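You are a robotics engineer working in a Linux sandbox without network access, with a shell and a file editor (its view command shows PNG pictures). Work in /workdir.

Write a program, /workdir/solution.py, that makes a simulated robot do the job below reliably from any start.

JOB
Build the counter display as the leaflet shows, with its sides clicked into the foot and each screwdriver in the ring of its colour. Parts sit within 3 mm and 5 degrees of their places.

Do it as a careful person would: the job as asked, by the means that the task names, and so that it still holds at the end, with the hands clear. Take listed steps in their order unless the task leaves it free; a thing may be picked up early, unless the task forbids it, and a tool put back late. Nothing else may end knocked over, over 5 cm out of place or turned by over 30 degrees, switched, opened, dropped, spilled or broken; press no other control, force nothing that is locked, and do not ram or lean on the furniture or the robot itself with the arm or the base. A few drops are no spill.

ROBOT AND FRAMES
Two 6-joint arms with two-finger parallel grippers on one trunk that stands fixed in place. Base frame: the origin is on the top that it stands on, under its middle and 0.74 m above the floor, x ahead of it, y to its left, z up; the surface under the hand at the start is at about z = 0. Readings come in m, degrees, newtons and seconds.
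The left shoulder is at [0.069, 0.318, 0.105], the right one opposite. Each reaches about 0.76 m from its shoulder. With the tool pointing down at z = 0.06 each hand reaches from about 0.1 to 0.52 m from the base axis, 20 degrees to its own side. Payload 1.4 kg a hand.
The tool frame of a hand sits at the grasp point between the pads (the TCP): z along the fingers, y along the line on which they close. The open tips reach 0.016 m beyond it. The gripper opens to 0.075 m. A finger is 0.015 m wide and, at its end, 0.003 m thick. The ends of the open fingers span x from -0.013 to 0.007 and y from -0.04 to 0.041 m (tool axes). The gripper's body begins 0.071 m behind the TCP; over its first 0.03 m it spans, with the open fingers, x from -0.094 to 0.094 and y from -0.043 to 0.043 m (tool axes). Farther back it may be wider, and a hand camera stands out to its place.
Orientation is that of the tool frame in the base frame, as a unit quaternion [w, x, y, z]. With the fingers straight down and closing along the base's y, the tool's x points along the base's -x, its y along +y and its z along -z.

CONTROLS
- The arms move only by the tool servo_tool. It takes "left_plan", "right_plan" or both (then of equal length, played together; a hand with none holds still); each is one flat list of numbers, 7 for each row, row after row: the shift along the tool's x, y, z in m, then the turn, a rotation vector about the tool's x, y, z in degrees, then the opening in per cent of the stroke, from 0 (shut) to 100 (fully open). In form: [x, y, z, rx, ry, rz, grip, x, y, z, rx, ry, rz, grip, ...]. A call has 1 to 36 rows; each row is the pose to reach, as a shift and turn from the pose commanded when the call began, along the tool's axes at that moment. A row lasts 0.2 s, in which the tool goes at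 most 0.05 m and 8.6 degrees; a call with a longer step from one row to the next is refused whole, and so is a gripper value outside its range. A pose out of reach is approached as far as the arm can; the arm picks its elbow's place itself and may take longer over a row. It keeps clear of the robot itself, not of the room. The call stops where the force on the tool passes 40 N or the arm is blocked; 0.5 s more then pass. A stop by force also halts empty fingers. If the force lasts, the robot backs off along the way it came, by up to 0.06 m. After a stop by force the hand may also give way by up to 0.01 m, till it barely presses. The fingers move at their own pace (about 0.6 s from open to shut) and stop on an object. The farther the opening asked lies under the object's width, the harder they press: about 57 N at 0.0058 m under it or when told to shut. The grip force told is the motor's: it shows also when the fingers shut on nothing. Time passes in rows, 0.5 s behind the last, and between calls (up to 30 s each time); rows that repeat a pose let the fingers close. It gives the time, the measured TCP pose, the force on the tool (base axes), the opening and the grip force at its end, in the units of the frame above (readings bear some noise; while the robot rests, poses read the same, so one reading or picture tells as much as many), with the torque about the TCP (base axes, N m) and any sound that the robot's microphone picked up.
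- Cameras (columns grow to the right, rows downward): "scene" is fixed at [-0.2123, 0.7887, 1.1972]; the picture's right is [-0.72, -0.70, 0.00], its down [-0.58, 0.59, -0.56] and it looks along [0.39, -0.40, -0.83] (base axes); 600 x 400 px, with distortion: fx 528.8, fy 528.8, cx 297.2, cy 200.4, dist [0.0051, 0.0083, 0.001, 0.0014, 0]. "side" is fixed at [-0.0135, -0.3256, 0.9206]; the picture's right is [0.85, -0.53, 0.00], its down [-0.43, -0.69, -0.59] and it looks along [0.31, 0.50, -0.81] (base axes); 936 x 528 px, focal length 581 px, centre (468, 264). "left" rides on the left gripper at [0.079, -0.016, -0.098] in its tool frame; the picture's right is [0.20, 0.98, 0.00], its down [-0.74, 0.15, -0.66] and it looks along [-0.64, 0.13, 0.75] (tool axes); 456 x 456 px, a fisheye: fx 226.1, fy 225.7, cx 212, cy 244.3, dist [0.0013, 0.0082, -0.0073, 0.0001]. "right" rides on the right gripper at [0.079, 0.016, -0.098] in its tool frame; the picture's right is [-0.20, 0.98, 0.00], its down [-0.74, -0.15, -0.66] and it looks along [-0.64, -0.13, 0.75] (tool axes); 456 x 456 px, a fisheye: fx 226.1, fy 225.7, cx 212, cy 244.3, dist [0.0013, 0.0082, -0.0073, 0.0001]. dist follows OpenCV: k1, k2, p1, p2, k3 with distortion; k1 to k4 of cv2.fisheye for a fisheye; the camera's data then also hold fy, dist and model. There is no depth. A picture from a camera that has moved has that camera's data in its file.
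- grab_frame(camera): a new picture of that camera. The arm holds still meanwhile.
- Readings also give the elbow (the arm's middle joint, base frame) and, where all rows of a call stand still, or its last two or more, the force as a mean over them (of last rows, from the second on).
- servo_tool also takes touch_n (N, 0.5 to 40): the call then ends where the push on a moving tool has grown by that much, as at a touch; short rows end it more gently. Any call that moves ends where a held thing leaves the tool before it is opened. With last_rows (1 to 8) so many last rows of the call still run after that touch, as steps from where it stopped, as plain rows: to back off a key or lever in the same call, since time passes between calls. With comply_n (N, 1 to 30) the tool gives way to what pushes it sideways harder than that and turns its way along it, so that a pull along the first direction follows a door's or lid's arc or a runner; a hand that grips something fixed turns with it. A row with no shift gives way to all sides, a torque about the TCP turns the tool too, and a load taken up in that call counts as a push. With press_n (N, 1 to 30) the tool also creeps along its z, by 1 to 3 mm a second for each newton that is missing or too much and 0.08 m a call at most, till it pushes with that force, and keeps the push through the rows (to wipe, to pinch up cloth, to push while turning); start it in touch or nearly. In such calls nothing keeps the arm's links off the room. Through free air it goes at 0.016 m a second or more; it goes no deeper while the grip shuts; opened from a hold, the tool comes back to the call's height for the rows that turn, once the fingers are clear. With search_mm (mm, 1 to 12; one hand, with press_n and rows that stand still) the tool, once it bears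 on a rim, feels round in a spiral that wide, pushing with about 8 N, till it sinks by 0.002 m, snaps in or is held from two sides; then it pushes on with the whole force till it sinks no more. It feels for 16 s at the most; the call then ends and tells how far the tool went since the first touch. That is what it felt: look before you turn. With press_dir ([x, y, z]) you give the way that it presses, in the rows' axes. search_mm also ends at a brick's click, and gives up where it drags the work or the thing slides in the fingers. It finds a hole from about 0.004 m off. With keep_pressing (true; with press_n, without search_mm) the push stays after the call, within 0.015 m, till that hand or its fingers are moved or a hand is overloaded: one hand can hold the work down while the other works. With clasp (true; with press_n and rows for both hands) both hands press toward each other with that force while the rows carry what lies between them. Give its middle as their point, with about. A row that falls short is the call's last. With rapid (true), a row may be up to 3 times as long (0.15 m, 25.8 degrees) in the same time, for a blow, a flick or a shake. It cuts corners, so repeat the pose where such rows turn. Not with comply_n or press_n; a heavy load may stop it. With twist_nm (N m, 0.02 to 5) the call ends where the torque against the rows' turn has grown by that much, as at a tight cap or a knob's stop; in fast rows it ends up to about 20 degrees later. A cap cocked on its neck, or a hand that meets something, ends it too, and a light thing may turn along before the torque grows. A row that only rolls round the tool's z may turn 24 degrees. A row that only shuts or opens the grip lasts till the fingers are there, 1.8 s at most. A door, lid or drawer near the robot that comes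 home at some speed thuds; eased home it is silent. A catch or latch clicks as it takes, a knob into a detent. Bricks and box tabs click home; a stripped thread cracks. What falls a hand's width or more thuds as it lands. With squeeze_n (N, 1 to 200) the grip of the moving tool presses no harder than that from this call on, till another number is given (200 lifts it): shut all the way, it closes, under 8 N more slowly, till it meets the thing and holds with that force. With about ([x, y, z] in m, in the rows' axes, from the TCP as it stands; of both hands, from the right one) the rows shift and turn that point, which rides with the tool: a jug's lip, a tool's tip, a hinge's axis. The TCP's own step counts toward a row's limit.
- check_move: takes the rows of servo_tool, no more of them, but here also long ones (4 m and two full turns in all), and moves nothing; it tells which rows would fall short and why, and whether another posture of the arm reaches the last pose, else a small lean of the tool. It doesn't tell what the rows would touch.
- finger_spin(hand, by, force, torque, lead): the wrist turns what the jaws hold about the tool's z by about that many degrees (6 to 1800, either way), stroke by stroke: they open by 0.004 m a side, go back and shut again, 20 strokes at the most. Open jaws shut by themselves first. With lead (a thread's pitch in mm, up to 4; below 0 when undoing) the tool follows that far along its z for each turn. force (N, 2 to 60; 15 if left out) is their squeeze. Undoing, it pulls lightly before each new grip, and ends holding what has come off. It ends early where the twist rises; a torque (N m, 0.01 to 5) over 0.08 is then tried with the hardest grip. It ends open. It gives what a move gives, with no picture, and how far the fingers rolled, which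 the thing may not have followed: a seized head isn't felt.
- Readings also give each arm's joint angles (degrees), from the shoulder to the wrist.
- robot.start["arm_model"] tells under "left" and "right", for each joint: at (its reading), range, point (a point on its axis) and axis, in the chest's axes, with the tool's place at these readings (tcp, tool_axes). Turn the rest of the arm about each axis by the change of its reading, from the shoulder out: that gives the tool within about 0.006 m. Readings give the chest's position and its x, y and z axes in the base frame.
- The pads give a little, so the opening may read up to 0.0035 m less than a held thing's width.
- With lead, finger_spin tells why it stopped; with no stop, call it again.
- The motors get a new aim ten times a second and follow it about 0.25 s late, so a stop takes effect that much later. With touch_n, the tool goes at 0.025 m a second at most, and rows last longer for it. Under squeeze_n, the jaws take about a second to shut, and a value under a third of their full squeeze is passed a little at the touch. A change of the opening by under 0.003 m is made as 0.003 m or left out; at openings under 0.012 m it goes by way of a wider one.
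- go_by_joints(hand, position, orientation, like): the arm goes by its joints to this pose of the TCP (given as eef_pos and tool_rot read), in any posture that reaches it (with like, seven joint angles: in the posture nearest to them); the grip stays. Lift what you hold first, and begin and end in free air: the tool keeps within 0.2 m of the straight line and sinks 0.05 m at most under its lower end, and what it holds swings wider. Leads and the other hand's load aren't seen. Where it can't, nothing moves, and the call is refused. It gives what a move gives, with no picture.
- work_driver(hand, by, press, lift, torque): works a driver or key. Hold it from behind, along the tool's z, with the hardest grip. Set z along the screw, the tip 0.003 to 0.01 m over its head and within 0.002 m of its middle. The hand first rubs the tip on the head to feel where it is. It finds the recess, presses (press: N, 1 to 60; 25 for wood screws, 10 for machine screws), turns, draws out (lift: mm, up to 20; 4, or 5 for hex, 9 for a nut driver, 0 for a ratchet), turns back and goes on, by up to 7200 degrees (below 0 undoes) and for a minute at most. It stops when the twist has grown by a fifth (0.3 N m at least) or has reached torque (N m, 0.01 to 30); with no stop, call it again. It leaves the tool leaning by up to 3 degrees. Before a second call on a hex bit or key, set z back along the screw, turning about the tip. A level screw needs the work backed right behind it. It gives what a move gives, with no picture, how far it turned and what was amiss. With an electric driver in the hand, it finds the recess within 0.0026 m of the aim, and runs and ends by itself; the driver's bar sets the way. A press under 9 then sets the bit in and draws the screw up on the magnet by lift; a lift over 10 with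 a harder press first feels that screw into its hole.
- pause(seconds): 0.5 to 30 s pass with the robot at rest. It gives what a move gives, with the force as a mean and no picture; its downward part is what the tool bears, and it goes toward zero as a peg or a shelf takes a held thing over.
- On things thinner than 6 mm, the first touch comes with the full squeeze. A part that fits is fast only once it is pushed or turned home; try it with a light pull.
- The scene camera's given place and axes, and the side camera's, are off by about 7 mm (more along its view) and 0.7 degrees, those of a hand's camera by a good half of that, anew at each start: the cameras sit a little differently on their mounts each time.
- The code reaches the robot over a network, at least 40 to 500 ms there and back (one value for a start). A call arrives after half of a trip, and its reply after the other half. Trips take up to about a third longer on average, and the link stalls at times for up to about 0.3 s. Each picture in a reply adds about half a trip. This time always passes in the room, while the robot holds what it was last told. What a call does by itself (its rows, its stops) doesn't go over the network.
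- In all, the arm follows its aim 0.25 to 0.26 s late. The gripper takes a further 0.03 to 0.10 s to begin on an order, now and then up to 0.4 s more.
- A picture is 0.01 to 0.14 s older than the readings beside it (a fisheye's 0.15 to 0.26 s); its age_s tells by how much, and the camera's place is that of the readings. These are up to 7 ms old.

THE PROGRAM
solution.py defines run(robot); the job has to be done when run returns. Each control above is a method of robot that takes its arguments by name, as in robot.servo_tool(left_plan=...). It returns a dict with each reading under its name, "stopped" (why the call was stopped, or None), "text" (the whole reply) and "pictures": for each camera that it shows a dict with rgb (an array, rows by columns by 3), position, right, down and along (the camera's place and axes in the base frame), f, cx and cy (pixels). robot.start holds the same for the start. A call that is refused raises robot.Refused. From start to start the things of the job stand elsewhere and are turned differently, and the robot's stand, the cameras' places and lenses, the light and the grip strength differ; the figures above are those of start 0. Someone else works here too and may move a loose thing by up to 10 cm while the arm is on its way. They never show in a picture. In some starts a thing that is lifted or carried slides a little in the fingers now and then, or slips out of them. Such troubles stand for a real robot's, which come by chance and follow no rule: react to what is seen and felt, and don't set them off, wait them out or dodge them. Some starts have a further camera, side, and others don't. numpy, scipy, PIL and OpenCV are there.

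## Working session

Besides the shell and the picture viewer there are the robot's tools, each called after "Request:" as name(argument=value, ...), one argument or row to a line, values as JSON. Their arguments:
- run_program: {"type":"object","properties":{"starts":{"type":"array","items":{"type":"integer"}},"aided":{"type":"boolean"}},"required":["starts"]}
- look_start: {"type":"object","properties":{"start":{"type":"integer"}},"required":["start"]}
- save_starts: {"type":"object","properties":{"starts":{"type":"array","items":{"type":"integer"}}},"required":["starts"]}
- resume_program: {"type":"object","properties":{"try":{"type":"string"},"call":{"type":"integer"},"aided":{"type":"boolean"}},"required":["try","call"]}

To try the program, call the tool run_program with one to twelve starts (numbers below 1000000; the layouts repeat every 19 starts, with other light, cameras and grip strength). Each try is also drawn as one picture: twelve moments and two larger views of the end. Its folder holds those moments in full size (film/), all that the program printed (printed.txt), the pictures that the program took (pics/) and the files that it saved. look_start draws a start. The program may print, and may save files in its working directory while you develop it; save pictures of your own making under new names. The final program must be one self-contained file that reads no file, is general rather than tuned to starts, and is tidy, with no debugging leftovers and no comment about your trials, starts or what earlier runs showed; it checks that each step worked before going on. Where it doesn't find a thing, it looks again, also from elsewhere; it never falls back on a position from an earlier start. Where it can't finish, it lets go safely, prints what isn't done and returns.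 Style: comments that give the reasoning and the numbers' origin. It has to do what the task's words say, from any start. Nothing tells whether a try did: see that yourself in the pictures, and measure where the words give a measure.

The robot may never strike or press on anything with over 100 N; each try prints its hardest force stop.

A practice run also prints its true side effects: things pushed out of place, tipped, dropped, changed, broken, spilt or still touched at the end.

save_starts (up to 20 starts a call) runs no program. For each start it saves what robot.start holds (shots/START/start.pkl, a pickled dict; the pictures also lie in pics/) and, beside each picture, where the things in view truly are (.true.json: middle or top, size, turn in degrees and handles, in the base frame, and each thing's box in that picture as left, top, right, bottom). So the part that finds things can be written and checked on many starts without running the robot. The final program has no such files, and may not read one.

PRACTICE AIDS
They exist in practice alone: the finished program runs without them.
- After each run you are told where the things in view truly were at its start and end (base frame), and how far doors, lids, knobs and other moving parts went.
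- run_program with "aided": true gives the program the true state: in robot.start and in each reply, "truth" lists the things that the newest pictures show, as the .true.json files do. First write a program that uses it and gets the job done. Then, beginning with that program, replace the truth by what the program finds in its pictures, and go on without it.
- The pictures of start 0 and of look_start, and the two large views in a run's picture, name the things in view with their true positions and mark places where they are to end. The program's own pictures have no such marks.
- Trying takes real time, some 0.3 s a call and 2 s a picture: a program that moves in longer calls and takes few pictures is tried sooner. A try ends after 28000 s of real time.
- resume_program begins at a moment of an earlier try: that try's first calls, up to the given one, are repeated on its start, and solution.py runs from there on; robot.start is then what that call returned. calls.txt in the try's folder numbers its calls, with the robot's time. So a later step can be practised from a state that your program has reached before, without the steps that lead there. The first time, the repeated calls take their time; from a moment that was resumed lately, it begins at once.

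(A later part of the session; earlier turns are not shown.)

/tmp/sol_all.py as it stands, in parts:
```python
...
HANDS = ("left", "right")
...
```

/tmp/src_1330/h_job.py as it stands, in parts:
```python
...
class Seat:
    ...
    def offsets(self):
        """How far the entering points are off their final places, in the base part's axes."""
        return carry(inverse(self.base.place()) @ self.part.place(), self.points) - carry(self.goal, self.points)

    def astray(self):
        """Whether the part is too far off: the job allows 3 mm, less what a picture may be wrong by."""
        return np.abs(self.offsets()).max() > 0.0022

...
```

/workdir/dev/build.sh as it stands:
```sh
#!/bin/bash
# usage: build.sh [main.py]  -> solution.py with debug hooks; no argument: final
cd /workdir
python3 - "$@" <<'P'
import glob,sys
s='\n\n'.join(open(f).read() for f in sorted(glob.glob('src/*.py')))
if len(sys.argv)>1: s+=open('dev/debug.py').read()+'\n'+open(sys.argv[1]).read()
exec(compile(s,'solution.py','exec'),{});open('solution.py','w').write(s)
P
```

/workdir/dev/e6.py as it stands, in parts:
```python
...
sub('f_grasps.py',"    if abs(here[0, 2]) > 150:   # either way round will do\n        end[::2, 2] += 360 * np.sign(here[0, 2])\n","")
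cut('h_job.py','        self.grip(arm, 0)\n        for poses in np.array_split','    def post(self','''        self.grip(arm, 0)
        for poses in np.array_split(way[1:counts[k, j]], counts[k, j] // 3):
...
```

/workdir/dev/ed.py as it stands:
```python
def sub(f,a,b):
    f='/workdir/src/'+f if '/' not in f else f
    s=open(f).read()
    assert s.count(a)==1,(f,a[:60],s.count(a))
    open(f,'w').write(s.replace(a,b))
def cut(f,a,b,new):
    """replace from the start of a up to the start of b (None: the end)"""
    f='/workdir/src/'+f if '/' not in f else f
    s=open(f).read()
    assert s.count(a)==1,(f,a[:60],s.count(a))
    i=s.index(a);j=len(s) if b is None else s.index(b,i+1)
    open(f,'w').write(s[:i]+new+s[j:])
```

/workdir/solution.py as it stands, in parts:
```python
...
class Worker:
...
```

```bash
cat /tmp/bash_jobs.1000/1ccc64977e41/stdout; cd /workdir; for r in runs/05[1-6]_start*; do echo -n "$(basename $r) "; grep -B12 "DONE sign" $r/log.txt | grep "seen\|confirm" | awk '{printf "%s ", $0}' | sed 's/  */ /g; s/rot \[[^]]*\]//g' | cut -c1-200; echo; done
```

```text
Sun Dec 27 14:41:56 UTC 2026
R 74 mean [4.02 3.74] worst medians [7.8 8.5 8.5 8.6 8.8 9.3] none 1 lost 12
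041_start64 7 E 7.8 8.6 foot [-2 -4] leaf [517 -34] z [4.4, 2.6] lost [] | sig:[  6 -12] res:[  6 -12] | low [] 11s
041_start67 10 E 9.0 8.8 foot [-8  3] leaf [455 196] z [2.3, 1.7] lost [] | gre:[-12   2] ora:[-13   5] blu:[-9  8] | low [('lea', 1.24)] 15s
041_start68 11 E 4.4 4.3 foot [-3  2] leaf [527 -31] z [2.6, 5.6] lost [] | ora:[-11  -6] | low [] 21s
046_start87 11 E 9.7 9.3 foot [ 0 -8] leaf [530 -44] z [2.8, 4.6] lost [] | fir:[  0 -17] | low [] 15s
046_start88 12 E 3.8 2.9 foot [-3  0] leaf [518 212] z [7.4, 1.4] lost ['7', '7', '7', '6', '6', '3'] | gre:[16  2] | low [('two', 1.26)] 19s
046_start97 2 E 5.6 4.5 foot [ 4 -1] leaf [519 357] z [2.6, 2.5] lost ['5', '4'] |  | low [('res', 1.25), ('lea', 1.29)] 28s
046_start99 4 E 9.3 8.5 foot [ 7 -4] leaf [521 372] z [3.7, 2.8] lost ['7'] | ora:[10  7] red:[14  2] blu:[16  1] yel:[13 -1] | low [('lea', 1.25), ('blu', 1.34)] 21s
051_start102 7 E 9.4 8.5 foot [ 7 -2] leaf [524 -25] z [2.8, 2.1] lost ['9'] | sig:[12 -9] res:[10 -9] fir:[10 -8] sec:[ 9 -8] | low [] 16s
051_start104 9 E 2.4 2.4 foot [2 0] leaf [526 -54] z [2.4, 2.0] lost ['10'] |  | low [] 16s
051_start110 15 E 7.2 7.2 foot [ 7 -1] leaf [512 307] z [2.7, 4.4] lost ['7'] |  | low [('lea', 1.24)] 18s
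056_start115 1 E 2.9 2.0 foot [0 2] leaf [515 378] z [1.8, 1.2] lost [] | ora:none | low [('ora', 0.0)] 18s
051_start100 
051_start101  seen [ 1.6 0.9 -0.3 2.1 0.9 -0.7]  seen [ 1.3 -0.2 -0.3 1.9 -0.2 -0.9]  confirm [-0.3 -0.4 -0.4 0.7 -0.4 -0.5]  

051_start102  seen [ 0.9 1.7 -0.4 1.9 1.7 -1.5]  seen [ 0.8 0.7 -0.5 2. 0.7 -1.7]  confirm [ 0. 0.5 -0.3 0.3 0.5 -0.6]  

051_start103 
051_start104  seen [ 0.7 0.1 27.9 -0.4 0.1 28.5]  seen [ 1.2 -0.1 -0.6 0.7 -0.1 -0.8]  confirm [ 0.2 -0.5 -0.4 0.4 -0.5 -0.5]  

051_start105  seen [ 0.3 1.7 31. 0.1 1.7 29. ]  seen [ 1.1 0.1 -0.7 1. 0.1 -1.2]  confirm [ 0.2 0.2 -0.5 -0.1 0.2 -0.4]  

051_start106  seen [ 0.6 -1.3 27.7 1.3 -1.3 28.7]  seen [ 1.2 0. -0.6 2.2 0. -1.2]  confirm [ 0. -0.2 -0.3 0.4 -0.2 -0.5]  

051_start107  seen [ 0.7 1.2 -0.9 0.8 1.2 -0.9]  seen [ 0.6 0.2 -0.5 1. 0.2 -1. ]  confirm [-0. 0.3 -0.8 0.5 0.3 -0.7]  

051_start108  seen [ 0. 1.4 28.7 -0. 1.3 31.1]  seen [0.1 0.7 0.2 0.5 0.7 0.3]  confirm [-0.1 0.4 -0.1 0.3 0.4 -0.4]  

051_start109  seen [-0.1 0.6 25.7 0.2 0.6 26. ]  seen [ 0.9 0.5 0. 0.5 0.5 -0.5]  confirm [ 0.3 0.7 -0.3 -0.5 0.7 -0.5]  

051_start110  seen [ 0.4 0.6 24.2 1.3 0.6 23.4]  seen [ 0.5 -0.1 -0.9 1. -0.1 -1. ]  confirm [-0.2 -0.1 -0.5 0.1 -0.1 -0.5]  

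051_start111  seen [ 1.2 -0.9 0.1 2.3 -1. -2.2]  seen [1.4 0.4 2.6 2.2 0.4 2.9]  confirm [-0.3 0.6 -0.7 0.3 0.6 -0.7]  

053_start103 
054_start103  seen [ 2.6 -0.6 27.3 1.1 -0.6 26.7]  seen [ 1.2 0.4 -1.6 1. 0.4 -0.9]  confirm [ 0.1 0.5 -0.5 0.4 0.5 -0.5]  

055_start112  seen [ 1.1 0.9 -1.3 1.1 0.9 -1.3]  seen [ 1.2 -0.1 -1.6 1.1 -0.1 -1.3]  confirm [ 0. -0.2 -0.8 0.4 -0.2 -0.6]  

056_start113 
056_start114  seen [ 2.3 -5.1 0.4 -0.7 -4.9 9.2]  seen [ 1.9 0.7 0.2 0.1 0.7 -0.2]  confirm [ 0.5 -0.4 -0.2 0.3 -0.4 -0.2]  

056_start115  seen [ 0.4 1.8 -0.6 1.2 1.8 -0.6]  seen [ 0.8 -0.1 -0.7 1.3 -0.1 -0.7]  confirm [ 0.4 -0.5 -0.6 0.4 -0.5 -0.6]  

056_start116  seen [ 0.2 -1.5 8.1 1.8 -1.7 -0.5]  seen [ 0.8 0.6 -0.6 1.9 0.6 -0.6]  confirm [ 0.5 -0. -0.5 0.5 -0. -0.5]  

056_start117  seen [ 0.6 -1.5 -0.8 -0.3 -1.5 0. ]  seen [ 0.3 -0.4 -0.2 0.2 -0.4 -0.1]  confirm [ 0.2 -2. -0.6 0.2 -2. -0.3]  

056_start118  seen [-0.3 -0.1 31.2 -0.1 -0.1 31.2]  seen [ 0.9 0.4 -0.5 1.2 0.4 -0.6]  confirm [ 0.4 -0. -0.3 0.4 -0. -0.4]  

056_start119  seen [ 0.4 -1.1 -0.7 0. -1.1 0. ]  seen [ 0.4 0.5 0.2 0. 0.5 -0.7]  confirm [ 0.1 -0.2 -0.3 0.1 -0.2 -0.4]  

056_start120  seen [ 0.6 -1.1 1.3 1.2 -1.1 -0.6]  seen [ 0.5 -0.6 0.5 1.4 -0.6 -0.6]  confirm [ 0.5 -0.6 -0.4 0.4 -0.6 -0.4]  

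056_start121  seen [ 0.2 -0.9 28.9 0.6 -0.9 30.2]  seen [ 0.3 0.2 -0.1 1.2 0.2 -0.4]  confirm [ 0.3 0.3 -0.2 0.4 0.3 -0.2]  

056_start122  seen [ 1.6 2.1 -0.8 0.3 2.1 -0. ]  seen [ 1.8 -0.8 5.2 0.9 -0.8 4.5]  confirm [ 0.5 -1.4 -0.9 0.5 -1.4 -0.9]  

056_start123  seen [ 1.3 -3.1 28.8 1.9 -3. 31. ]  seen [ 1.1 -0.4 -1. 2.1 -0.4 -1.7]  confirm [ 0.6 -0.5 -0.5 0.4 -0.5 -0.5]  

056_start124  seen [ 0.7 0.5 22.4 0.3 0.5 23.6]  seen [ 1.1 0.7 -0.7 0.7 0.7 -0.2]  confirm [ 0.4 0.7 -0.2 0.3 0.7 -0.2]  
grep: runs/053_start103/log.txt: No such file or directory
```

```bash
cd /workdir; sed -n '/INSTALL sign/,/DONE sign/p' runs/056_start117/log.txt | cut -c1-210; sed -n '/INSTALL sign/,/DONE sign/p' runs/056_start122/log.txt | tail -22 | cut -c1-210
```

```text
INSTALL sign t 470.3 call 204
 PICK sign right at [ 0. 50. 98.] z [ 0.   -0.94 -0.34] x [-0.    0.34 -0.94]
  look 68 right c209 t489 [-7.  -0.   5.3 -1.2  2.7 -2.8] foot:0.83/21 rest:0.95/72 leaflet:0.79/24 sign:0.78/60 first:0.92/50 second:0.94/103 three:0.90/48 two:0.99/45
  look 69 right c212 t493 [ 5.2  0.2 -0.8  0.5 -0.5  0.1] foot:0.07/31 rest:0.16/80 leaflet:0.23/24 first:0.33/49 three:0.11/47 two:0.13/46 sign:0.54/88 second:0.48/102
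  look 70 right c215 t499 [-0.2 -0.7  0.4 -0.1 -0.   1. ] foot:0.41/7 rest:0.91/44 leaflet:0.87/24 sign:0.75/106 first:0.88/36 second:0.96/120 three:0.90/59 two:0.81/28
   clamp w 0.0043 [-0.7 -0.  -0.5 -0.  -0.1 -0. ]
  look 71 right c220 t507 [-0.2  0.3 -0.1 -0.   0.1  0.2] foot:0.89/35 rest:0.95/31 leaflet:0.75/31 sign:0.83/119 first:0.88/40 second:0.96/118 three:0.90/41 two:1.00/30
     in hand w 0.0043 [-2.2 -0.4 -0.7  0.1 -0.6 -0.2]
checkpoint sign_above call 223 time 523.5
  look 72 right c224 t524 [ 1.7 -0.6 -0.5  0.4 -0.1  0.2] leaflet:0.09/15 sign:0.85/120 first:0.91/67 three:0.94/75 two:0.88/18 yellow:0.65/18 blue:0.89/20 red:0.91/22 orange:0.93/11 green:0.93/11
  look 73 left c225 t524 [ 0.6 -0.2  0.2 -0.3  0.  -0.1] foot:0.88/35 leaflet:0.62/36 sign:0.99/116 first:0.95/108 second:0.91/96 three:0.93/306 two:0.92/60 yellow:1.00/16 blue:0.63/9
     in hand w 0.0043 [-2.  -0.6  0.5 -0.1 -0.  -0.1]
     seen [-0.3 -7.7 73.1 -5.4 -7.5 80.5] rot [ 1.9 -0.6 -1.3]
  look 74 right c228 t530 [ 0.4 -0.3 -0.   0.   0.1 -0.1] leaflet:0.11/15 sign:0.87/121 first:0.86/64 three:0.95/98 two:0.92/36 yellow:0.50/13 blue:0.96/8 red:0.94/13 orange:0.94/11 green:0.84/15
  look 75 left c229 t530 [-0.3 -0.1  0.1  0.  -0.   0. ] foot:0.89/35 leaflet:0.68/31 sign:0.99/124 first:0.92/108 second:0.89/96 three:0.93/305 two:0.89/60 yellow:1.00/16 blue:0.63/9
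     in hand w 0.0043 [-2.6 -0.9  0.8 -0.   0.2 -0.1]
     seen [ 1.6 -0.1 37.7  1.2 -0.1 38.2] rot [ 0.1  0.3 -0.1]
     bear (0,) [-0.8  0.3 27.4 -0.3  0.3 27.3] rot [-0.  -0.2  0.1] F [3.3 1.4 0. ]
  look 76 right c232 t535 [-0.  -0.3 -0.3 -0.1 -0.   0. ] leaflet:0.36/16 second:0.40/15 yellow:0.35/11 sign:0.87/116 first:0.79/61 three:0.95/101 two:0.93/42 blue:0.63/7 red:0.93/12 orange:0.90/11 green:0.88/1
  look 77 left c233 t535 [-0.2 -0.1  0.   0.  -0.   0. ] foot:0.86/35 leaflet:0.71/29 sign:0.96/122 first:0.91/102 second:0.92/89 three:0.92/305 two:0.92/60 yellow:1.00/16 blue:0.56/9
     in hand w 0.0043 [-2.5 -1.   0.7 -0.   0.2 -0.1]
     seen [-0.2 -0.2 27.6 -0.  -0.2 27. ] rot [-0.1 -0.2  0.1]
     bear (np.float64(0.0),) [-1.2  0.2 17.3 -0.4  0.2 16.6] rot [-0.2 -0.3  0.2] F [ 1.9  1.8 -0.5]
     bear (1.2,) [-0.3 -1.  -1.1 -0.7 -1.  -0.2] rot [ 0.2 -0.5 -0.1] F [0.2 1.  0. ]
  look 78 right c236 t542 [ 0.3  0.3  0.1 -0.  -0.1 -0.2] leaflet:0.17/17 second:0.42/41 sign:0.72/104 first:0.86/56 three:0.89/137 two:0.89/43 orange:0.89/11 green:0.82/15
  look 79 left c237 t542 [-0.2 -0.1  0.1  0.  -0.  -0. ] foot:0.88/35 leaflet:0.78/27 sign:0.97/128 first:0.89/89 second:0.88/78 three:0.91/305 two:0.89/60 yellow:1.00/16 blue:0.63/9
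     in hand w 0.0043 [-2.1 -1.2  0.3 -0.1  0.1 -0.2]
     seen [ 0.6 -1.5 -0.8 -0.3 -1.5  0. ] rot [ 0.2 -0.3 -0.2]
     bear (1.2,) [ 0.9 -0.1 -0.8  0.4 -0.1 -0.5] rot [ 0.1 -0.  -0.1] F [-0.7 -0.8  1.5]
  look 80 right c243 t552 [ 0.1  0.1 -0.  -0.   0.1  0.1] leaflet:0.18/18 second:0.45/40 sign:0.78/102 first:0.58/57 three:0.89/138 two:0.92/40 orange:0.89/11 green:0.95/15
  look 81 left c244 t552 [-0.1 -0.   0.   0.  -0.  -0. ] foot:0.88/35 leaflet:0.78/26 sign:0.98/128 first:0.92/89 second:0.93/78 three:0.91/305 two:0.89/61 yellow:0.95/16 blue:0.53/9
     in hand w 0.0043 [-2.1 -1.1 -0.2 -0.   0.1 -0.2]
     seen [ 0.3 -0.4 -0.2  0.2 -0.4 -0.1] rot [ 0. -0. -0.]
checkpoint sign_in call 244 time 551.5
  look 82 left c247 t558 [-0.2  0.   0.  -0.  -0.   0. ] foot:0.89/35 leaflet:0.76/27 sign:0.99/140 first:0.92/89 second:0.91/78 three:0.91/305 two:0.92/61 yellow:1.00/16 blue:0.53/9
     confirm [ 0.2 -2.  -0.6  0.2 -2.  -0.3] rot [0.1 0.3 0. ]
 DONE sign [-0. -2. -0. -0. -2. -0.] rot [-0. -0. -0.]
     in hand w 0.0043 [ 3.5  0.2 -3.2  0.2  0.2 -0.7]
     seen [ 2.  -0.2 32.8  1.8 -0.2 31.7] rot [-0.3  0.5 -0.1]
     bear (4,) [-1.9 -1.   5.8 -0.6 -0.9 11.8] rot [ 1.6 -1.8  0.3] F [-2.7 -1.7  1.2]
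  look 85 right c264 t610 [-1.   0.1 -0.3 -0.6  0.1  0.1] sign:0.36/47 leaflet:0.98/25 first:0.89/25 second:0.90/67 three:0.62/33
  look 86 left c265 t610 [-0.  0.  0.  0. -0.  0.] foot:0.00/8 leaflet:0.06/45 sign:0.97/144 first:0.88/73 second:0.83/64 three:0.94/292 two:0.94/48 yellow:0.94/22 blue:0.93/25 red:0.94/32
     in hand w 0.0043 [ 3.2  0.2 -1.5  0.6  0.6 -0.9]
     seen [ 1.3 -0.6  7.8  0.3 -0.6 12.9] rot [ 1.3 -1.7 -0.3]
     bear (np.float64(0.0),) [ 2.6 -0.1 12.2  1.5 -0.1 13.4] rot [ 0.3 -0.8 -0.3] F [ 2.7  4.4 -0.3]
     bear (1.2,) [1.8 1.7 0.7 1.7 1.7 0.8] rot [ 0.  -0.1 -0. ] F [-1.1 -1.4  1.8]
  look 87 right c268 t617 [ 0.1 -0.5 -0.6  0.1  0.   0.1] leaflet:0.99/25 sign:0.61/26 first:0.87/20 second:0.74/72 three:0.86/36
  look 88 left c269 t617 [-0.   0.   0.1  0.   0.   0. ] foot:0.00/8 leaflet:0.10/48 sign:0.87/175 first:0.89/71 second:0.83/60 three:0.95/295 two:0.94/47 yellow:0.94/22 blue:0.94/25 red:0.96/32
     in hand w 0.0043 [ 3.3  0.2 -0.8  1.   0.7 -0.7]
     seen [ 1.6  2.1 -0.8  0.3  2.1 -0. ] rot [ 0.2 -0.4 -0.4]
     bear (1.2,) [ 1.6 -1.2  5.9  1.  -1.1  4.6] rot [-0.3  0.5 -0.2] F [-1.8 -1.   0.1]
  look 89 right c275 t627 [-0.1 -0.4  0.2  0.1  0.1 -0. ] leaflet:1.00/23 sign:0.50/30 first:0.91/17 second:0.78/67 three:0.88/33
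  look 90 left c276 t627 [-0.  0.  0.  0. -0.  0.] foot:0.00/8 leaflet:0.09/47 sign:0.87/176 first:0.90/72 second:0.86/61 three:0.94/295 two:0.94/47 yellow:0.91/22 blue:0.97/25 red:0.97/32
     in hand w 0.0043 [ 3.2  0.1 -0.8  1.   0.9 -0.7]
     seen [ 1.8 -0.8  5.2  0.9 -0.8  4.5] rot [-0.2  0.6 -0.2]
checkpoint sign_in call 276 time 626.9
  look 91 left c281 t636 [-0.1  0.1 -0.2 -0.  -0.  -0. ] foot:0.00/8 leaflet:0.11/47 sign:0.95/186 first:0.91/70 second:0.88/60 three:0.93/293 two:0.94/47 yellow:0.91/22 blue:0.96/25 red:0.97/32
     confirm [ 0.5 -1.4 -0.9  0.5 -1.4 -0.9] rot [0.  0.5 0. ]
 DONE sign [-0.  -1.4  0.  -0.  -1.4  0. ] rot [ 0. -0.  0.]
```

```bash
cd /workdir; python3 - <<'E'
exec(open('dev/ed.py').read())
sub('h_job.py','''        """Whether the part is too far off: the job allows 3 mm, less what a picture may be wrong by."""
        return np.abs(self.offsets()).max() > 0.0022''','''        """Whether the part is too far off: the job allows 3 mm, and a picture may be wrong by 1 mm."""
        return np.abs(self.offsets()).max() > 0.002''')
E
cat > dev/x23.py <<'E'
_disc = Worker.discover
FORCED = [3]
def discover(self, *a):
    out = _disc(self, *a) + FORCED[0]; FORCED[0] = 0
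    return out
Worker.discover = discover
E
dev/build.sh dev/x23.py; wc -l solution.py
```

```text
2631 solution.py
```

Request:
run_program(
  starts=[132],
)

```text
start 132: the program ran to its end; ended at 1522 s after 666 calls; force stops 0; side effects: none; picture: runs/057_start132/film.png
truly, at the start (base frame, m): display foot middle [0.345, -0.036, 0.013], turned 91.0 degrees; display sign middle [0.356, -0.389, 0.06], turned -1.0 degrees; green stubby screwdriver middle [0.137, 0.144, 0.013], turned -17.0 degrees; orange stubby screwdriver middle [0.154, 0.285, 0.013], turned 22.0 degrees; two-hole rail middle [0.144, -0.062, 0.007], turned 72.0 degrees; red screwdriver middle [0.374, 0.214, 0.013], turned 97.0 degrees; blue screwdriver middle [0.411, 0.297, 0.013], turned 106.0 degrees; yellow screwdriver middle [0.366, 0.147, 0.013], turned 93.0 degrees; three-hole rail middle [0.476, -0.019, 0.007], turned -84.0 degrees; stepped display side middle [0.318, -0.248, 0.101], turned -91.0 degrees; stepped display side middle [0.317, -0.318, 0.101], turned -91.0 degrees; slotted panel rest middle [0.357, -0.319, 0.013], turned -91.0 degrees; yellow selector cam middle [0.265, -0.473, 0.029], turned -20.0 degrees; green grease tin middle [0.395, 0.52, 0.008], turned -90.0 degrees; yellow bit holder carton middle [0.245, 0.51, 0.008], turned 5.0 degrees; clear model cover middle [0.425, -0.57, 0.012], turned -90.0 degrees
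truly, at the end (base frame, m): display foot middle [0.327, -0.052, 0.013], turned -96.0 degrees; display sign middle [0.378, -0.058, 0.216], turned 84.0 degrees; green stubby screwdriver middle [0.293, -0.01, 0.098], turned -126.0 degrees; orange stubby screwdriver middle [0.286, -0.086, 0.098], turned -121.0 degrees; two-hole rail middle [0.289, -0.048, 0.081], turned -96.0 degrees; red screwdriver middle [0.347, 0.019, 0.136], turned -75.0 degrees; blue screwdriver middle [0.339, -0.054, 0.136], turned -49.0 degrees; yellow screwdriver middle [0.332, -0.124, 0.136], turned -108.0 degrees; three-hole rail middle [0.339, -0.054, 0.129], turned -96.0 degrees; stepped display side middle [0.339, 0.057, 0.102], turned -96.0 degrees; stepped display side middle [0.315, -0.161, 0.102], turned -96.0 degrees; yellow selector cam middle [0.265, -0.473, 0.029], turned -20.0 degrees; yellow bit holder carton middle [0.245, 0.51, 0.008], turned 5.0 degrees; toothed ratchet wheel middle [0.275, -0.56, 0.025], turned -90.0 degrees; brown mailer right inner wall middle [0.25, 0.629, 0.002], turned to -0.0 degrees (shut 90.0, open 0.0); brown mailer right wall top middle [0.25, 0.66, 0.002], turned to -0.0 degrees (shut 90.0, open 0.0)
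truly, parts that move: brown mailer right inner wall turns from 90 (shut) to 0 (open) degrees: -0 at the start, -0 to -0 on the way, -0 at the end; brown mailer right wall top turns from 90 (shut) to 0 (open) degrees: -0 at the start, -0 to -0 on the way, -0 at the end; brown mailer right front ear turns from 90 (shut) to 0 (open) degrees: -0 at the start, -0 to -0 on the way, -0 at the end; brown mailer right outer wall turns from 90 (shut) to 0 (open) degrees: -0 at the start, -0 to -0 on the way, -0 at the end
[219] The display is built.
```

```bash
cd /workdir; grep -v "^  look\|bear\|     in hand\|checkpoint\|seen\|found" runs/057_start132/log.txt | cut -c1-130 | head -90
```

```text
   foot [344. -38.  -0.] -179 [3.7 3.5 0.1 0.  0.  0.3]
   rest [ 355. -322.   -0.] -1 [4.3 3.5 0.1 0.  0.  0.3]
   leaflet [526. -52.   2.] 0 [3.6 3.8 1.7 0.2 0.4 0.4]
   sign [ 354. -392.    4.] 89 [3.5 4.5 0.4 0.2 0.3 0.3]
   first [ 316. -251.   25.] -1 [4.1 3.5 0.2 0.1 0.2 0.3]
   second [ 315. -322.   25.] -1 [4.3 3.5 0.3 0.2 0.2 0.3]
   three [476. -21.  -0.] 6 [3.8 3.7 0.1 0.  0.  0.3]
   two [141. -64.   0.] 162 [3.8 3.4 0.1 0.  0.  0.3]
   yellow [367. 146.  13.] 2 [0.2 3.5 3.7 0.3 0.1 1.1]
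   blue [413. 298.  12.] 16 [0.2 3.7 3.7 0.3 0.2 1.2]
   red [375. 213.  13.] 7 [0.2 3.5 3.7 0.3 0.2 1.2]
   orange [156. 277.  12.] -69 [0.3 3.8 4.  1.3 0.5 1.6]
   green [131. 132.  12.] -108 [0.3 3.6 3.4 0.4 0.4 1.4]
   left [ 0.13  0.34  0.41 -0.37  0.6  -2.9   0.    0.02  0.19  0.41  0.6   0.58] [ 0.19  3.06  5.51  0.23 -1.02  0.02]
   right [-0.56 -0.71 -0.18  0.45 -3.12  1.96  0.    0.06  0.15  0.4   0.63  0.62] [ 0.44 -7.32 -0.02 -0.26 -0.46 -0.12]
 PICK three-hole rail right at [  0. -30.  20.] z [ 0.    0.5  -0.87] x [-0.   -0.87 -0.5 ]
   clamp w 0.0395 [-0.8  0.  -1.9 -0.  -0.3  0. ]
 LAY three-hole rail [0.23 0.26 0.  ]
 SLIDE [(345.0, -37.0, -179), (352.0, -56.0, -179), (352.0, -56.0, -5), (331.0, -44.0, -5)]
 FOOT MOVED
     drag [ 1.4 -5.2 -2.7 -0.2  0.6  0.3] 4.6 [-0.6 10.2  0.5]
     drag [ 1.4 -4.2 -1.8  0.2  0.8  0.3] 6.3 [-2.2  9.6  0.9]
     drag [ 1.  -5.  -1.9  0.2  0.6  0.4] 6.9 [-1.9 11.4  0.8]
     foot [349.71 -45.95] -179.5 w 0.015
     drag [ 1.8 -0.4 -2.7 -0.   0.6 -3.3] 7.4 [1.5 8.5 1.4]
     drag [-0.4  0.4 -3.  -0.6  0.7 -3.3] 7.9 [2.3 4.4 0.6]
     drag [ 2.   0.9 -3.2 -0.4  0.6 -3.7] 8.4 [1.1 2.4 0.3]
     foot [341.36 -64.91] -159.2 w 0.015
     drag [ 5.5  2.3  0.2  0.3 -0.8 -1.4] 6.9 [-4.5 -1.6  1. ]
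     drag [ 7.2  1.5 -0.1  0.  -0.6 -2. ] 6.8 [-7.1 -6.8 -0.5]
     drag [12.5  0.2 -0.8 -0.2 -1.3 -2.6] 6.5 [-4.2 -6.2  0.8]
     foot [337.44 -80.18] -126.6 w 0.015
 FOOT MOVED
 SLID [338.18 -79.66] -126.41445330780682
 SLIDE [(338.0, -80.0, -126), (348.0, -51.0, -126), (348.0, -51.0, -6), (339.0, -51.0, -6)]
     drag [-1.4  0.1 -1.9 -0.2  0.1 -0. ] 6.4 [-2.5 -5.9 -0.3]
     drag [ 1.5  0.5 -2.  -0.2 -0.1 -0.9] 6.5 [-3.4 -9.7  0.8]
     drag [ 4.4  2.  -2.1 -0.3 -0.3 -0.8] 7.1 [-2.5 -8.7  0.6]
     drag [-2.4 -0.2 -2.2 -0.4  1.1 -2.6] 7.4 [ 0.4 -0.1  0.6]
     foot [346.71 -55.25] -122.1 w 0.015
     drag [ 0.3  0.4 -2.  -0.1  1.1 -3.3] 7.9 [2.  1.9 0.4]
     drag [-4.6  1.2 -1.5 -0.1  0.6  0.2] 8.0 [-2.2 -8.3  0.3]
     drag [-0.8  0.9 -1.6 -0.1  0.1 -0.3] 7.8 [ 0.2 -7.1  0.8]
     refit foot
     foot [348.57 -60.69] -91.7 w 0.015
     drag [ 1.4  0.5 -0.2  0.3 -0.4 -0.3] 6.3 [ 1.1 -6.1 -0.7]
     drag [ 2.6 -1.4 -1.  -0.1  0.5 -3. ] 6.8 [0.6 2.5 0.6]
     drag [ 3.1 -0.7 -1.1 -0.1  0.9 -3.4] 7.4 [ 0.2  1.2 -0.5]
     foot [351.47 -60.4 ] -67.1 w 0.015
     drag [-1.7  0.2 -0.7  0.1  1.5 -2.2] 7.6 [ 1.1 -1.3 -0.4]
     drag [-1.2  1.4 -0.   0.3  0.7 -0.4] 7.7 [ 5.1 -6.3 -0.7]
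     drag [-2.   1.9  0.4  0.4  0.7 -0.4] 7.7 [ 2.4 -5.8  0.3]
     foot [353.55 -56.37] -36.3 w 0.015
 SLID [354.01 -56.38] -36.19379694109432
 SLIDE [(354.0, -56.0, -36), (332.0, -46.0, -36), (332.0, -46.0, -5), (330.0, -51.0, -5)]
 FOOT MOVED
     drag [-4.4 -1.7 -1.9 -0.6  0.6 -0.3] 7.1 [10.1 -1.4  0.3]
     drag [-4.4  1.7 -3.  -0.2  1.1 -0.2] 6.6 [ 8.2 -4.6  0.1]
     drag [-0.5 -0.6 -1.6 -0.7  0.2  0.7] 6.5 [11.7 -2.5  0.3]
     drag [ 0.1  3.  -2.4  0.  -0.4 -1.4] 6.7 [2.6 0.4 0.3]
     foot [330.83 -43.91] -30.8 w 0.015
     drag [-2.3  0.2 -2.1 -0.1 -0.1 -2.2] 7.1 [1.8 0.5 1.1]
     drag [-4.9  0.3 -2.  -0.2  0.2 -2.1] 7.5 [ 0.1  0.1 -1.1]
     drag [-0.6 -0.4 -2.1 -0.  -0.2 -1.5] 7.8 [ 0.9  0.  -0.5]
     foot [315.85 -43.2 ] -10.3 w 0.015
     drag [-7.2  0.7 -2.8  0.1  1.  -0.8] 5.5 [-5.6 -0.7  0.1]
     drag [-4.   1.  -2.8  0.2  0.6 -0.6] 6.0 [-7.1  5.7 -0.4]
     drag [-1.3  0.8 -1.9 -0.1  0.3 -0.5] 6.2 [-2.7  4.3 -0.3]
     foot [322.12 -49.02] -6.4 w 0.015
 FOOT MOVED
 SLID [321.5  -48.84] -6.256142406924508
 OUTLOOK 0.97
INSTALL first side t 457.8 call 181
 PICK first side right at [-5.  0. 80.] z [ 0.5   0.   -0.87] x [-0.87  0.   -0.5 ]
   clamp w 0.0084 [-0.2  0.  -1.2  0.   0.1  0. ]
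   call 215 None snap F [-1.2, -1.4, 14.3] w 0.0084
     confirm [0.5 0.1 1. ] rot [-0.1 -0.5 -0.3]
 DONE first side [-0. -0.  0.] rot [ 0.  0. -0.]
INSTALL second side t 538.8 call 220
 PICK second side right at [ 3.  0. 88.] z [ 0.5   0.   -0.87] x [-0.87  0.   -0.5 ]
   clamp w 0.0084 [-1.1  0.  -0.9  0.  -0.1  0. ]
   call 252 None snap F [-0.8, -0.1, 15.4] w 0.0084
     confirm [-0.3 -0.5  1.1] rot [-0.1 -0.1 -0.4]
 DONE second side [0. 0. 0.] rot [ 0. -0. -0.]
INSTALL three-hole rail t 616.9 call 257
 PICK three-hole rail right at [  0. -30.  20.] z [ 0.    0.5  -0.87] x [-0.   -0.87 -0.5 ]
   clamp w 0.0392 [ 0.3  0.  -1.1  0.   0.1  0. ]
     confirm [ 0.  -0.   1.1 -0.6 -0.   0.9] rot [-0.1 -0.3  0.2]
 DONE three-hole rail [-0. -0. -0. -0.  0. -0.] rot [0. 0. 0.]
INSTALL two-hole rail t 695.7 call 292
```

View /workdir/runs/057_start132/film.png

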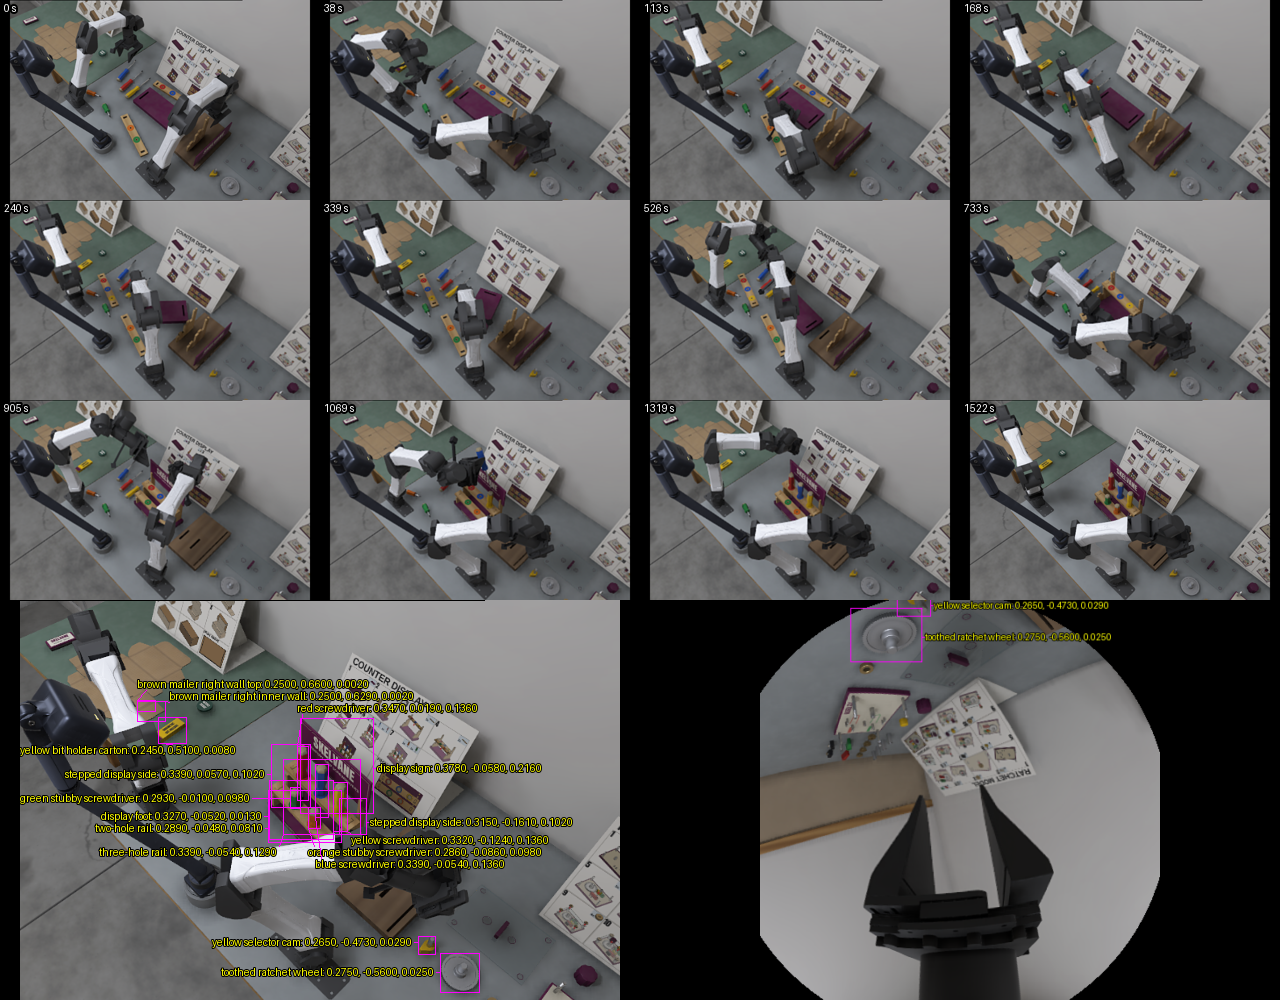

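```bash
cd /workdir; grep -v "^  look\|bear\|     in hand\|checkpoint\|seen\|found" runs/057_start132/log.txt | cut -c1-130 | tail -n +90; cat > dev/x23.py <<'E'
_disc = Worker.discover
FORCED = [3]
def discover(self, name, *a):
    out = _disc(self, name, *a)
    if name in HANDS: out += FORCED[0]; FORCED[0] = 0
    return out
Worker.discover = discover
E
dev/build.sh dev/x23.py
```

```text
INSTALL two-hole rail t 695.7 call 292
 PICK two-hole rail left at [  0. -15.  23.] z [ 0.    0.09 -1.  ] x [-0.   -1.   -0.09]
   clamp w 0.0392 [-0.1  0.  -1.7  0.   0.   0. ]
 LAY two-hole rail [0.23 0.19 0.  ]
 PICK two-hole rail left at [ 0. 15. 23.] z [ 0.   -0.09 -1.  ] x [-0.    1.   -0.09]
   clamp w 0.0392 [ 0.6  0.  -0.7 -0.   0.  -0. ]
     confirm [-0.1  0.3  0.1 -0.2  0.3  0. ] rot [-0.  -0.3  0. ]
 DONE two-hole rail [-0.  0.  0. -0.  0.  0.] rot [-0. -0.  0.]
INSTALL sign t 822.4 call 352
 PICK sign right at [ 0. 30. 98.] z [ 0.   -0.87 -0.5 ] x [-0.    0.5  -0.87]
   clamp w 0.0042 [-0.4  0.  -0.9 -0.  -0.   0. ]
     confirm [-0.1  0.1 -0.7  0.2  0.1 -0.5] rot [0.1 1.  0.1]
 DONE sign [-0.   0.1 -0.  -0.   0.1 -0. ] rot [ 0. -0.  0.]
INSTALL yellow driver t 911.8 call 398
 PICK yellow driver right at [ 7.  0. 59.] z [-0.89  0.   -0.45] x [-0.45  0.    0.89]
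   clamp w 0.028 [-0.   0.  -1.3  0.  -0.   0. ]
     confirm [ 0.4  0.9 -2. ] rot [-0.1 -0.2 -0.5]
 DONE yellow driver [ 0.4  0.9 -2. ] rot [-0.1 -0.2 -0.5]
INSTALL blue driver t 1003.9 call 439
 PICK blue driver left at [12. -3. 59.] z [-0.92  0.21 -0.34] x [-0.33  0.08  0.94]
   clamp w 0.0269 [-0.9  0.  -1.1  0.  -0.1  0. ]
     confirm [ 0.9 -0.2  0.2] rot [ 0.3  1.  17.8]
 DONE blue driver [ 0.9 -0.2  0.2] rot [ 0.3  1.  17.8]
INSTALL red driver t 1123.8 call 493
 PICK red driver left at [ 7.  0. 59.] z [-0.89  0.   -0.45] x [-0.45  0.    0.89]
   clamp w 0.028 [-0.5  0.  -0.9  0.  -0.2  0. ]
     confirm [ 0.5  1.5 -0.8] rot [-0.1  0.6  2.4]
 DONE red driver [ 0.5  1.5 -0.8] rot [-0.1  0.6  2.4]
INSTALL orange driver t 1225.5 call 534
 PICK orange driver left at [  7.   4. -26.] z [-0.9  -0.44 -0.  ] x [-0. -0.  1.]
   clamp w 0.0046 [ 0.  -0.  -0.2  0.   0.1 -0. ]
 LAY orange driver [0.35 0.29 0.01]
 PICK orange driver left at [ 7.  0. 34.] z [-0.94  0.   -0.34] x [ 0.34 -0.   -0.94]
   clamp w 0.0276 [-0.   0.   0.1  0.   0.1 -0. ]
     confirm [-0.4  0.5 -0.1] rot [-0.1 -0.3  1.3]
 DONE orange driver [-0.4  0.5 -0.1] rot [-0.1 -0.3  1.3]
INSTALL green driver t 1383.8 call 610
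 PICK green driver left at [10.  2. 31.] z [-0.97 -0.22  0.  ] x [-0. -0. -1.]
   clamp w 0.0269 [ 0.1 -0.  -0.1  0.  -0.1  0. ]
     refit green driver
     refit green driver
     confirm [-0.7  0.2 -0. ] rot [-0.6  0.3 -1.2]
 DONE green driver [-0.7  0.2 -0. ] rot [-0.6  0.3 -1.2]
 REVIEW
The display is built.
```

Request:
run_program(
  starts=[125],
)

```text
start 125: the program ran to its end; ended at 1311 s after 520 calls; force stops 0; side effects: none; picture: runs/058_start125/film.png
truly, at the start (base frame, m): display foot middle [0.319, -0.048, 0.013], turned -72.0 degrees; display sign middle [0.362, -0.385, 0.06], turned -2.0 degrees; green stubby screwdriver middle [0.156, 0.169, 0.013], turned -15.0 degrees; orange stubby screwdriver middle [0.251, 0.27, 0.013], turned -29.0 degrees; two-hole rail middle [0.153, -0.036, 0.007], turned 102.0 degrees; red screwdriver middle [0.404, 0.225, 0.013], turned 94.0 degrees; blue screwdriver middle [0.459, 0.312, 0.013], turned 81.0 degrees; yellow screwdriver middle [0.37, 0.164, 0.013], turned 90.0 degrees; three-hole rail middle [0.47, -0.008, 0.007], turned -89.0 degrees; stepped display side middle [0.326, -0.236, 0.101], turned -92.0 degrees; stepped display side middle [0.323, -0.314, 0.101], turned -92.0 degrees; slotted panel rest middle [0.364, -0.315, 0.013], turned -92.0 degrees; yellow selector cam middle [0.265, -0.473, 0.029], turned -20.0 degrees; green grease tin middle [0.395, 0.52, 0.008], turned -90.0 degrees; yellow bit holder carton middle [0.245, 0.51, 0.008], turned 5.0 degrees; clear model cover middle [0.425, -0.57, 0.012], turned -90.0 degrees
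truly, at the end (base frame, m): display foot middle [0.319, -0.048, 0.013], turned -72.0 degrees; display sign middle [0.367, -0.032, 0.216], turned 108.0 degrees; green stubby screwdriver middle [0.271, -0.022, 0.098], turned -155.0 degrees; orange stubby screwdriver middle [0.292, -0.094, 0.098], turned -103.0 degrees; two-hole rail middle [0.282, -0.059, 0.081], turned -72.0 degrees; red screwdriver middle [0.309, 0.024, 0.136], turned -82.0 degrees; blue screwdriver middle [0.331, -0.045, 0.136], turned -80.0 degrees; yellow screwdriver middle [0.352, -0.112, 0.136], turned -102.0 degrees; three-hole rail middle [0.33, -0.044, 0.129], turned -72.0 degrees; stepped display side middle [0.285, 0.057, 0.102], turned -73.0 degrees; stepped display side middle [0.352, -0.153, 0.102], turned -73.0 degrees; yellow selector cam middle [0.265, -0.473, 0.029], turned -20.0 degrees; yellow bit holder carton middle [0.245, 0.51, 0.008], turned 5.0 degrees; toothed ratchet wheel middle [0.275, -0.56, 0.025], turned -90.0 degrees; brown mailer right inner wall middle [0.25, 0.629, 0.002], turned to -0.0 degrees (shut 90.0, open 0.0); brown mailer right wall top middle [0.25, 0.66, 0.002], turned to -0.0 degrees (shut 90.0, open 0.0)
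truly, parts that move: brown mailer right inner wall turns from 90 (shut) to 0 (open) degrees: -0 at the start, -0 to -0 on the way, -0 at the end; brown mailer right wall top turns from 90 (shut) to 0 (open) degrees: -0 at the start, -0 to -0 on the way, -0 at the end; brown mailer right front ear turns from 90 (shut) to 0 (open) degrees: -0 at the start, -0 to -0 on the way, -0 at the end; brown mailer right outer wall turns from 90 (shut) to 0 (open) degrees: -0 at the start, -0 to -0 on the way, -0 at the end
[22] survey: the cameras disagree
[194] The display is built.
```

```bash
cd /workdir; dev/build.sh dev/x0.py
```

```text
(no output)
```

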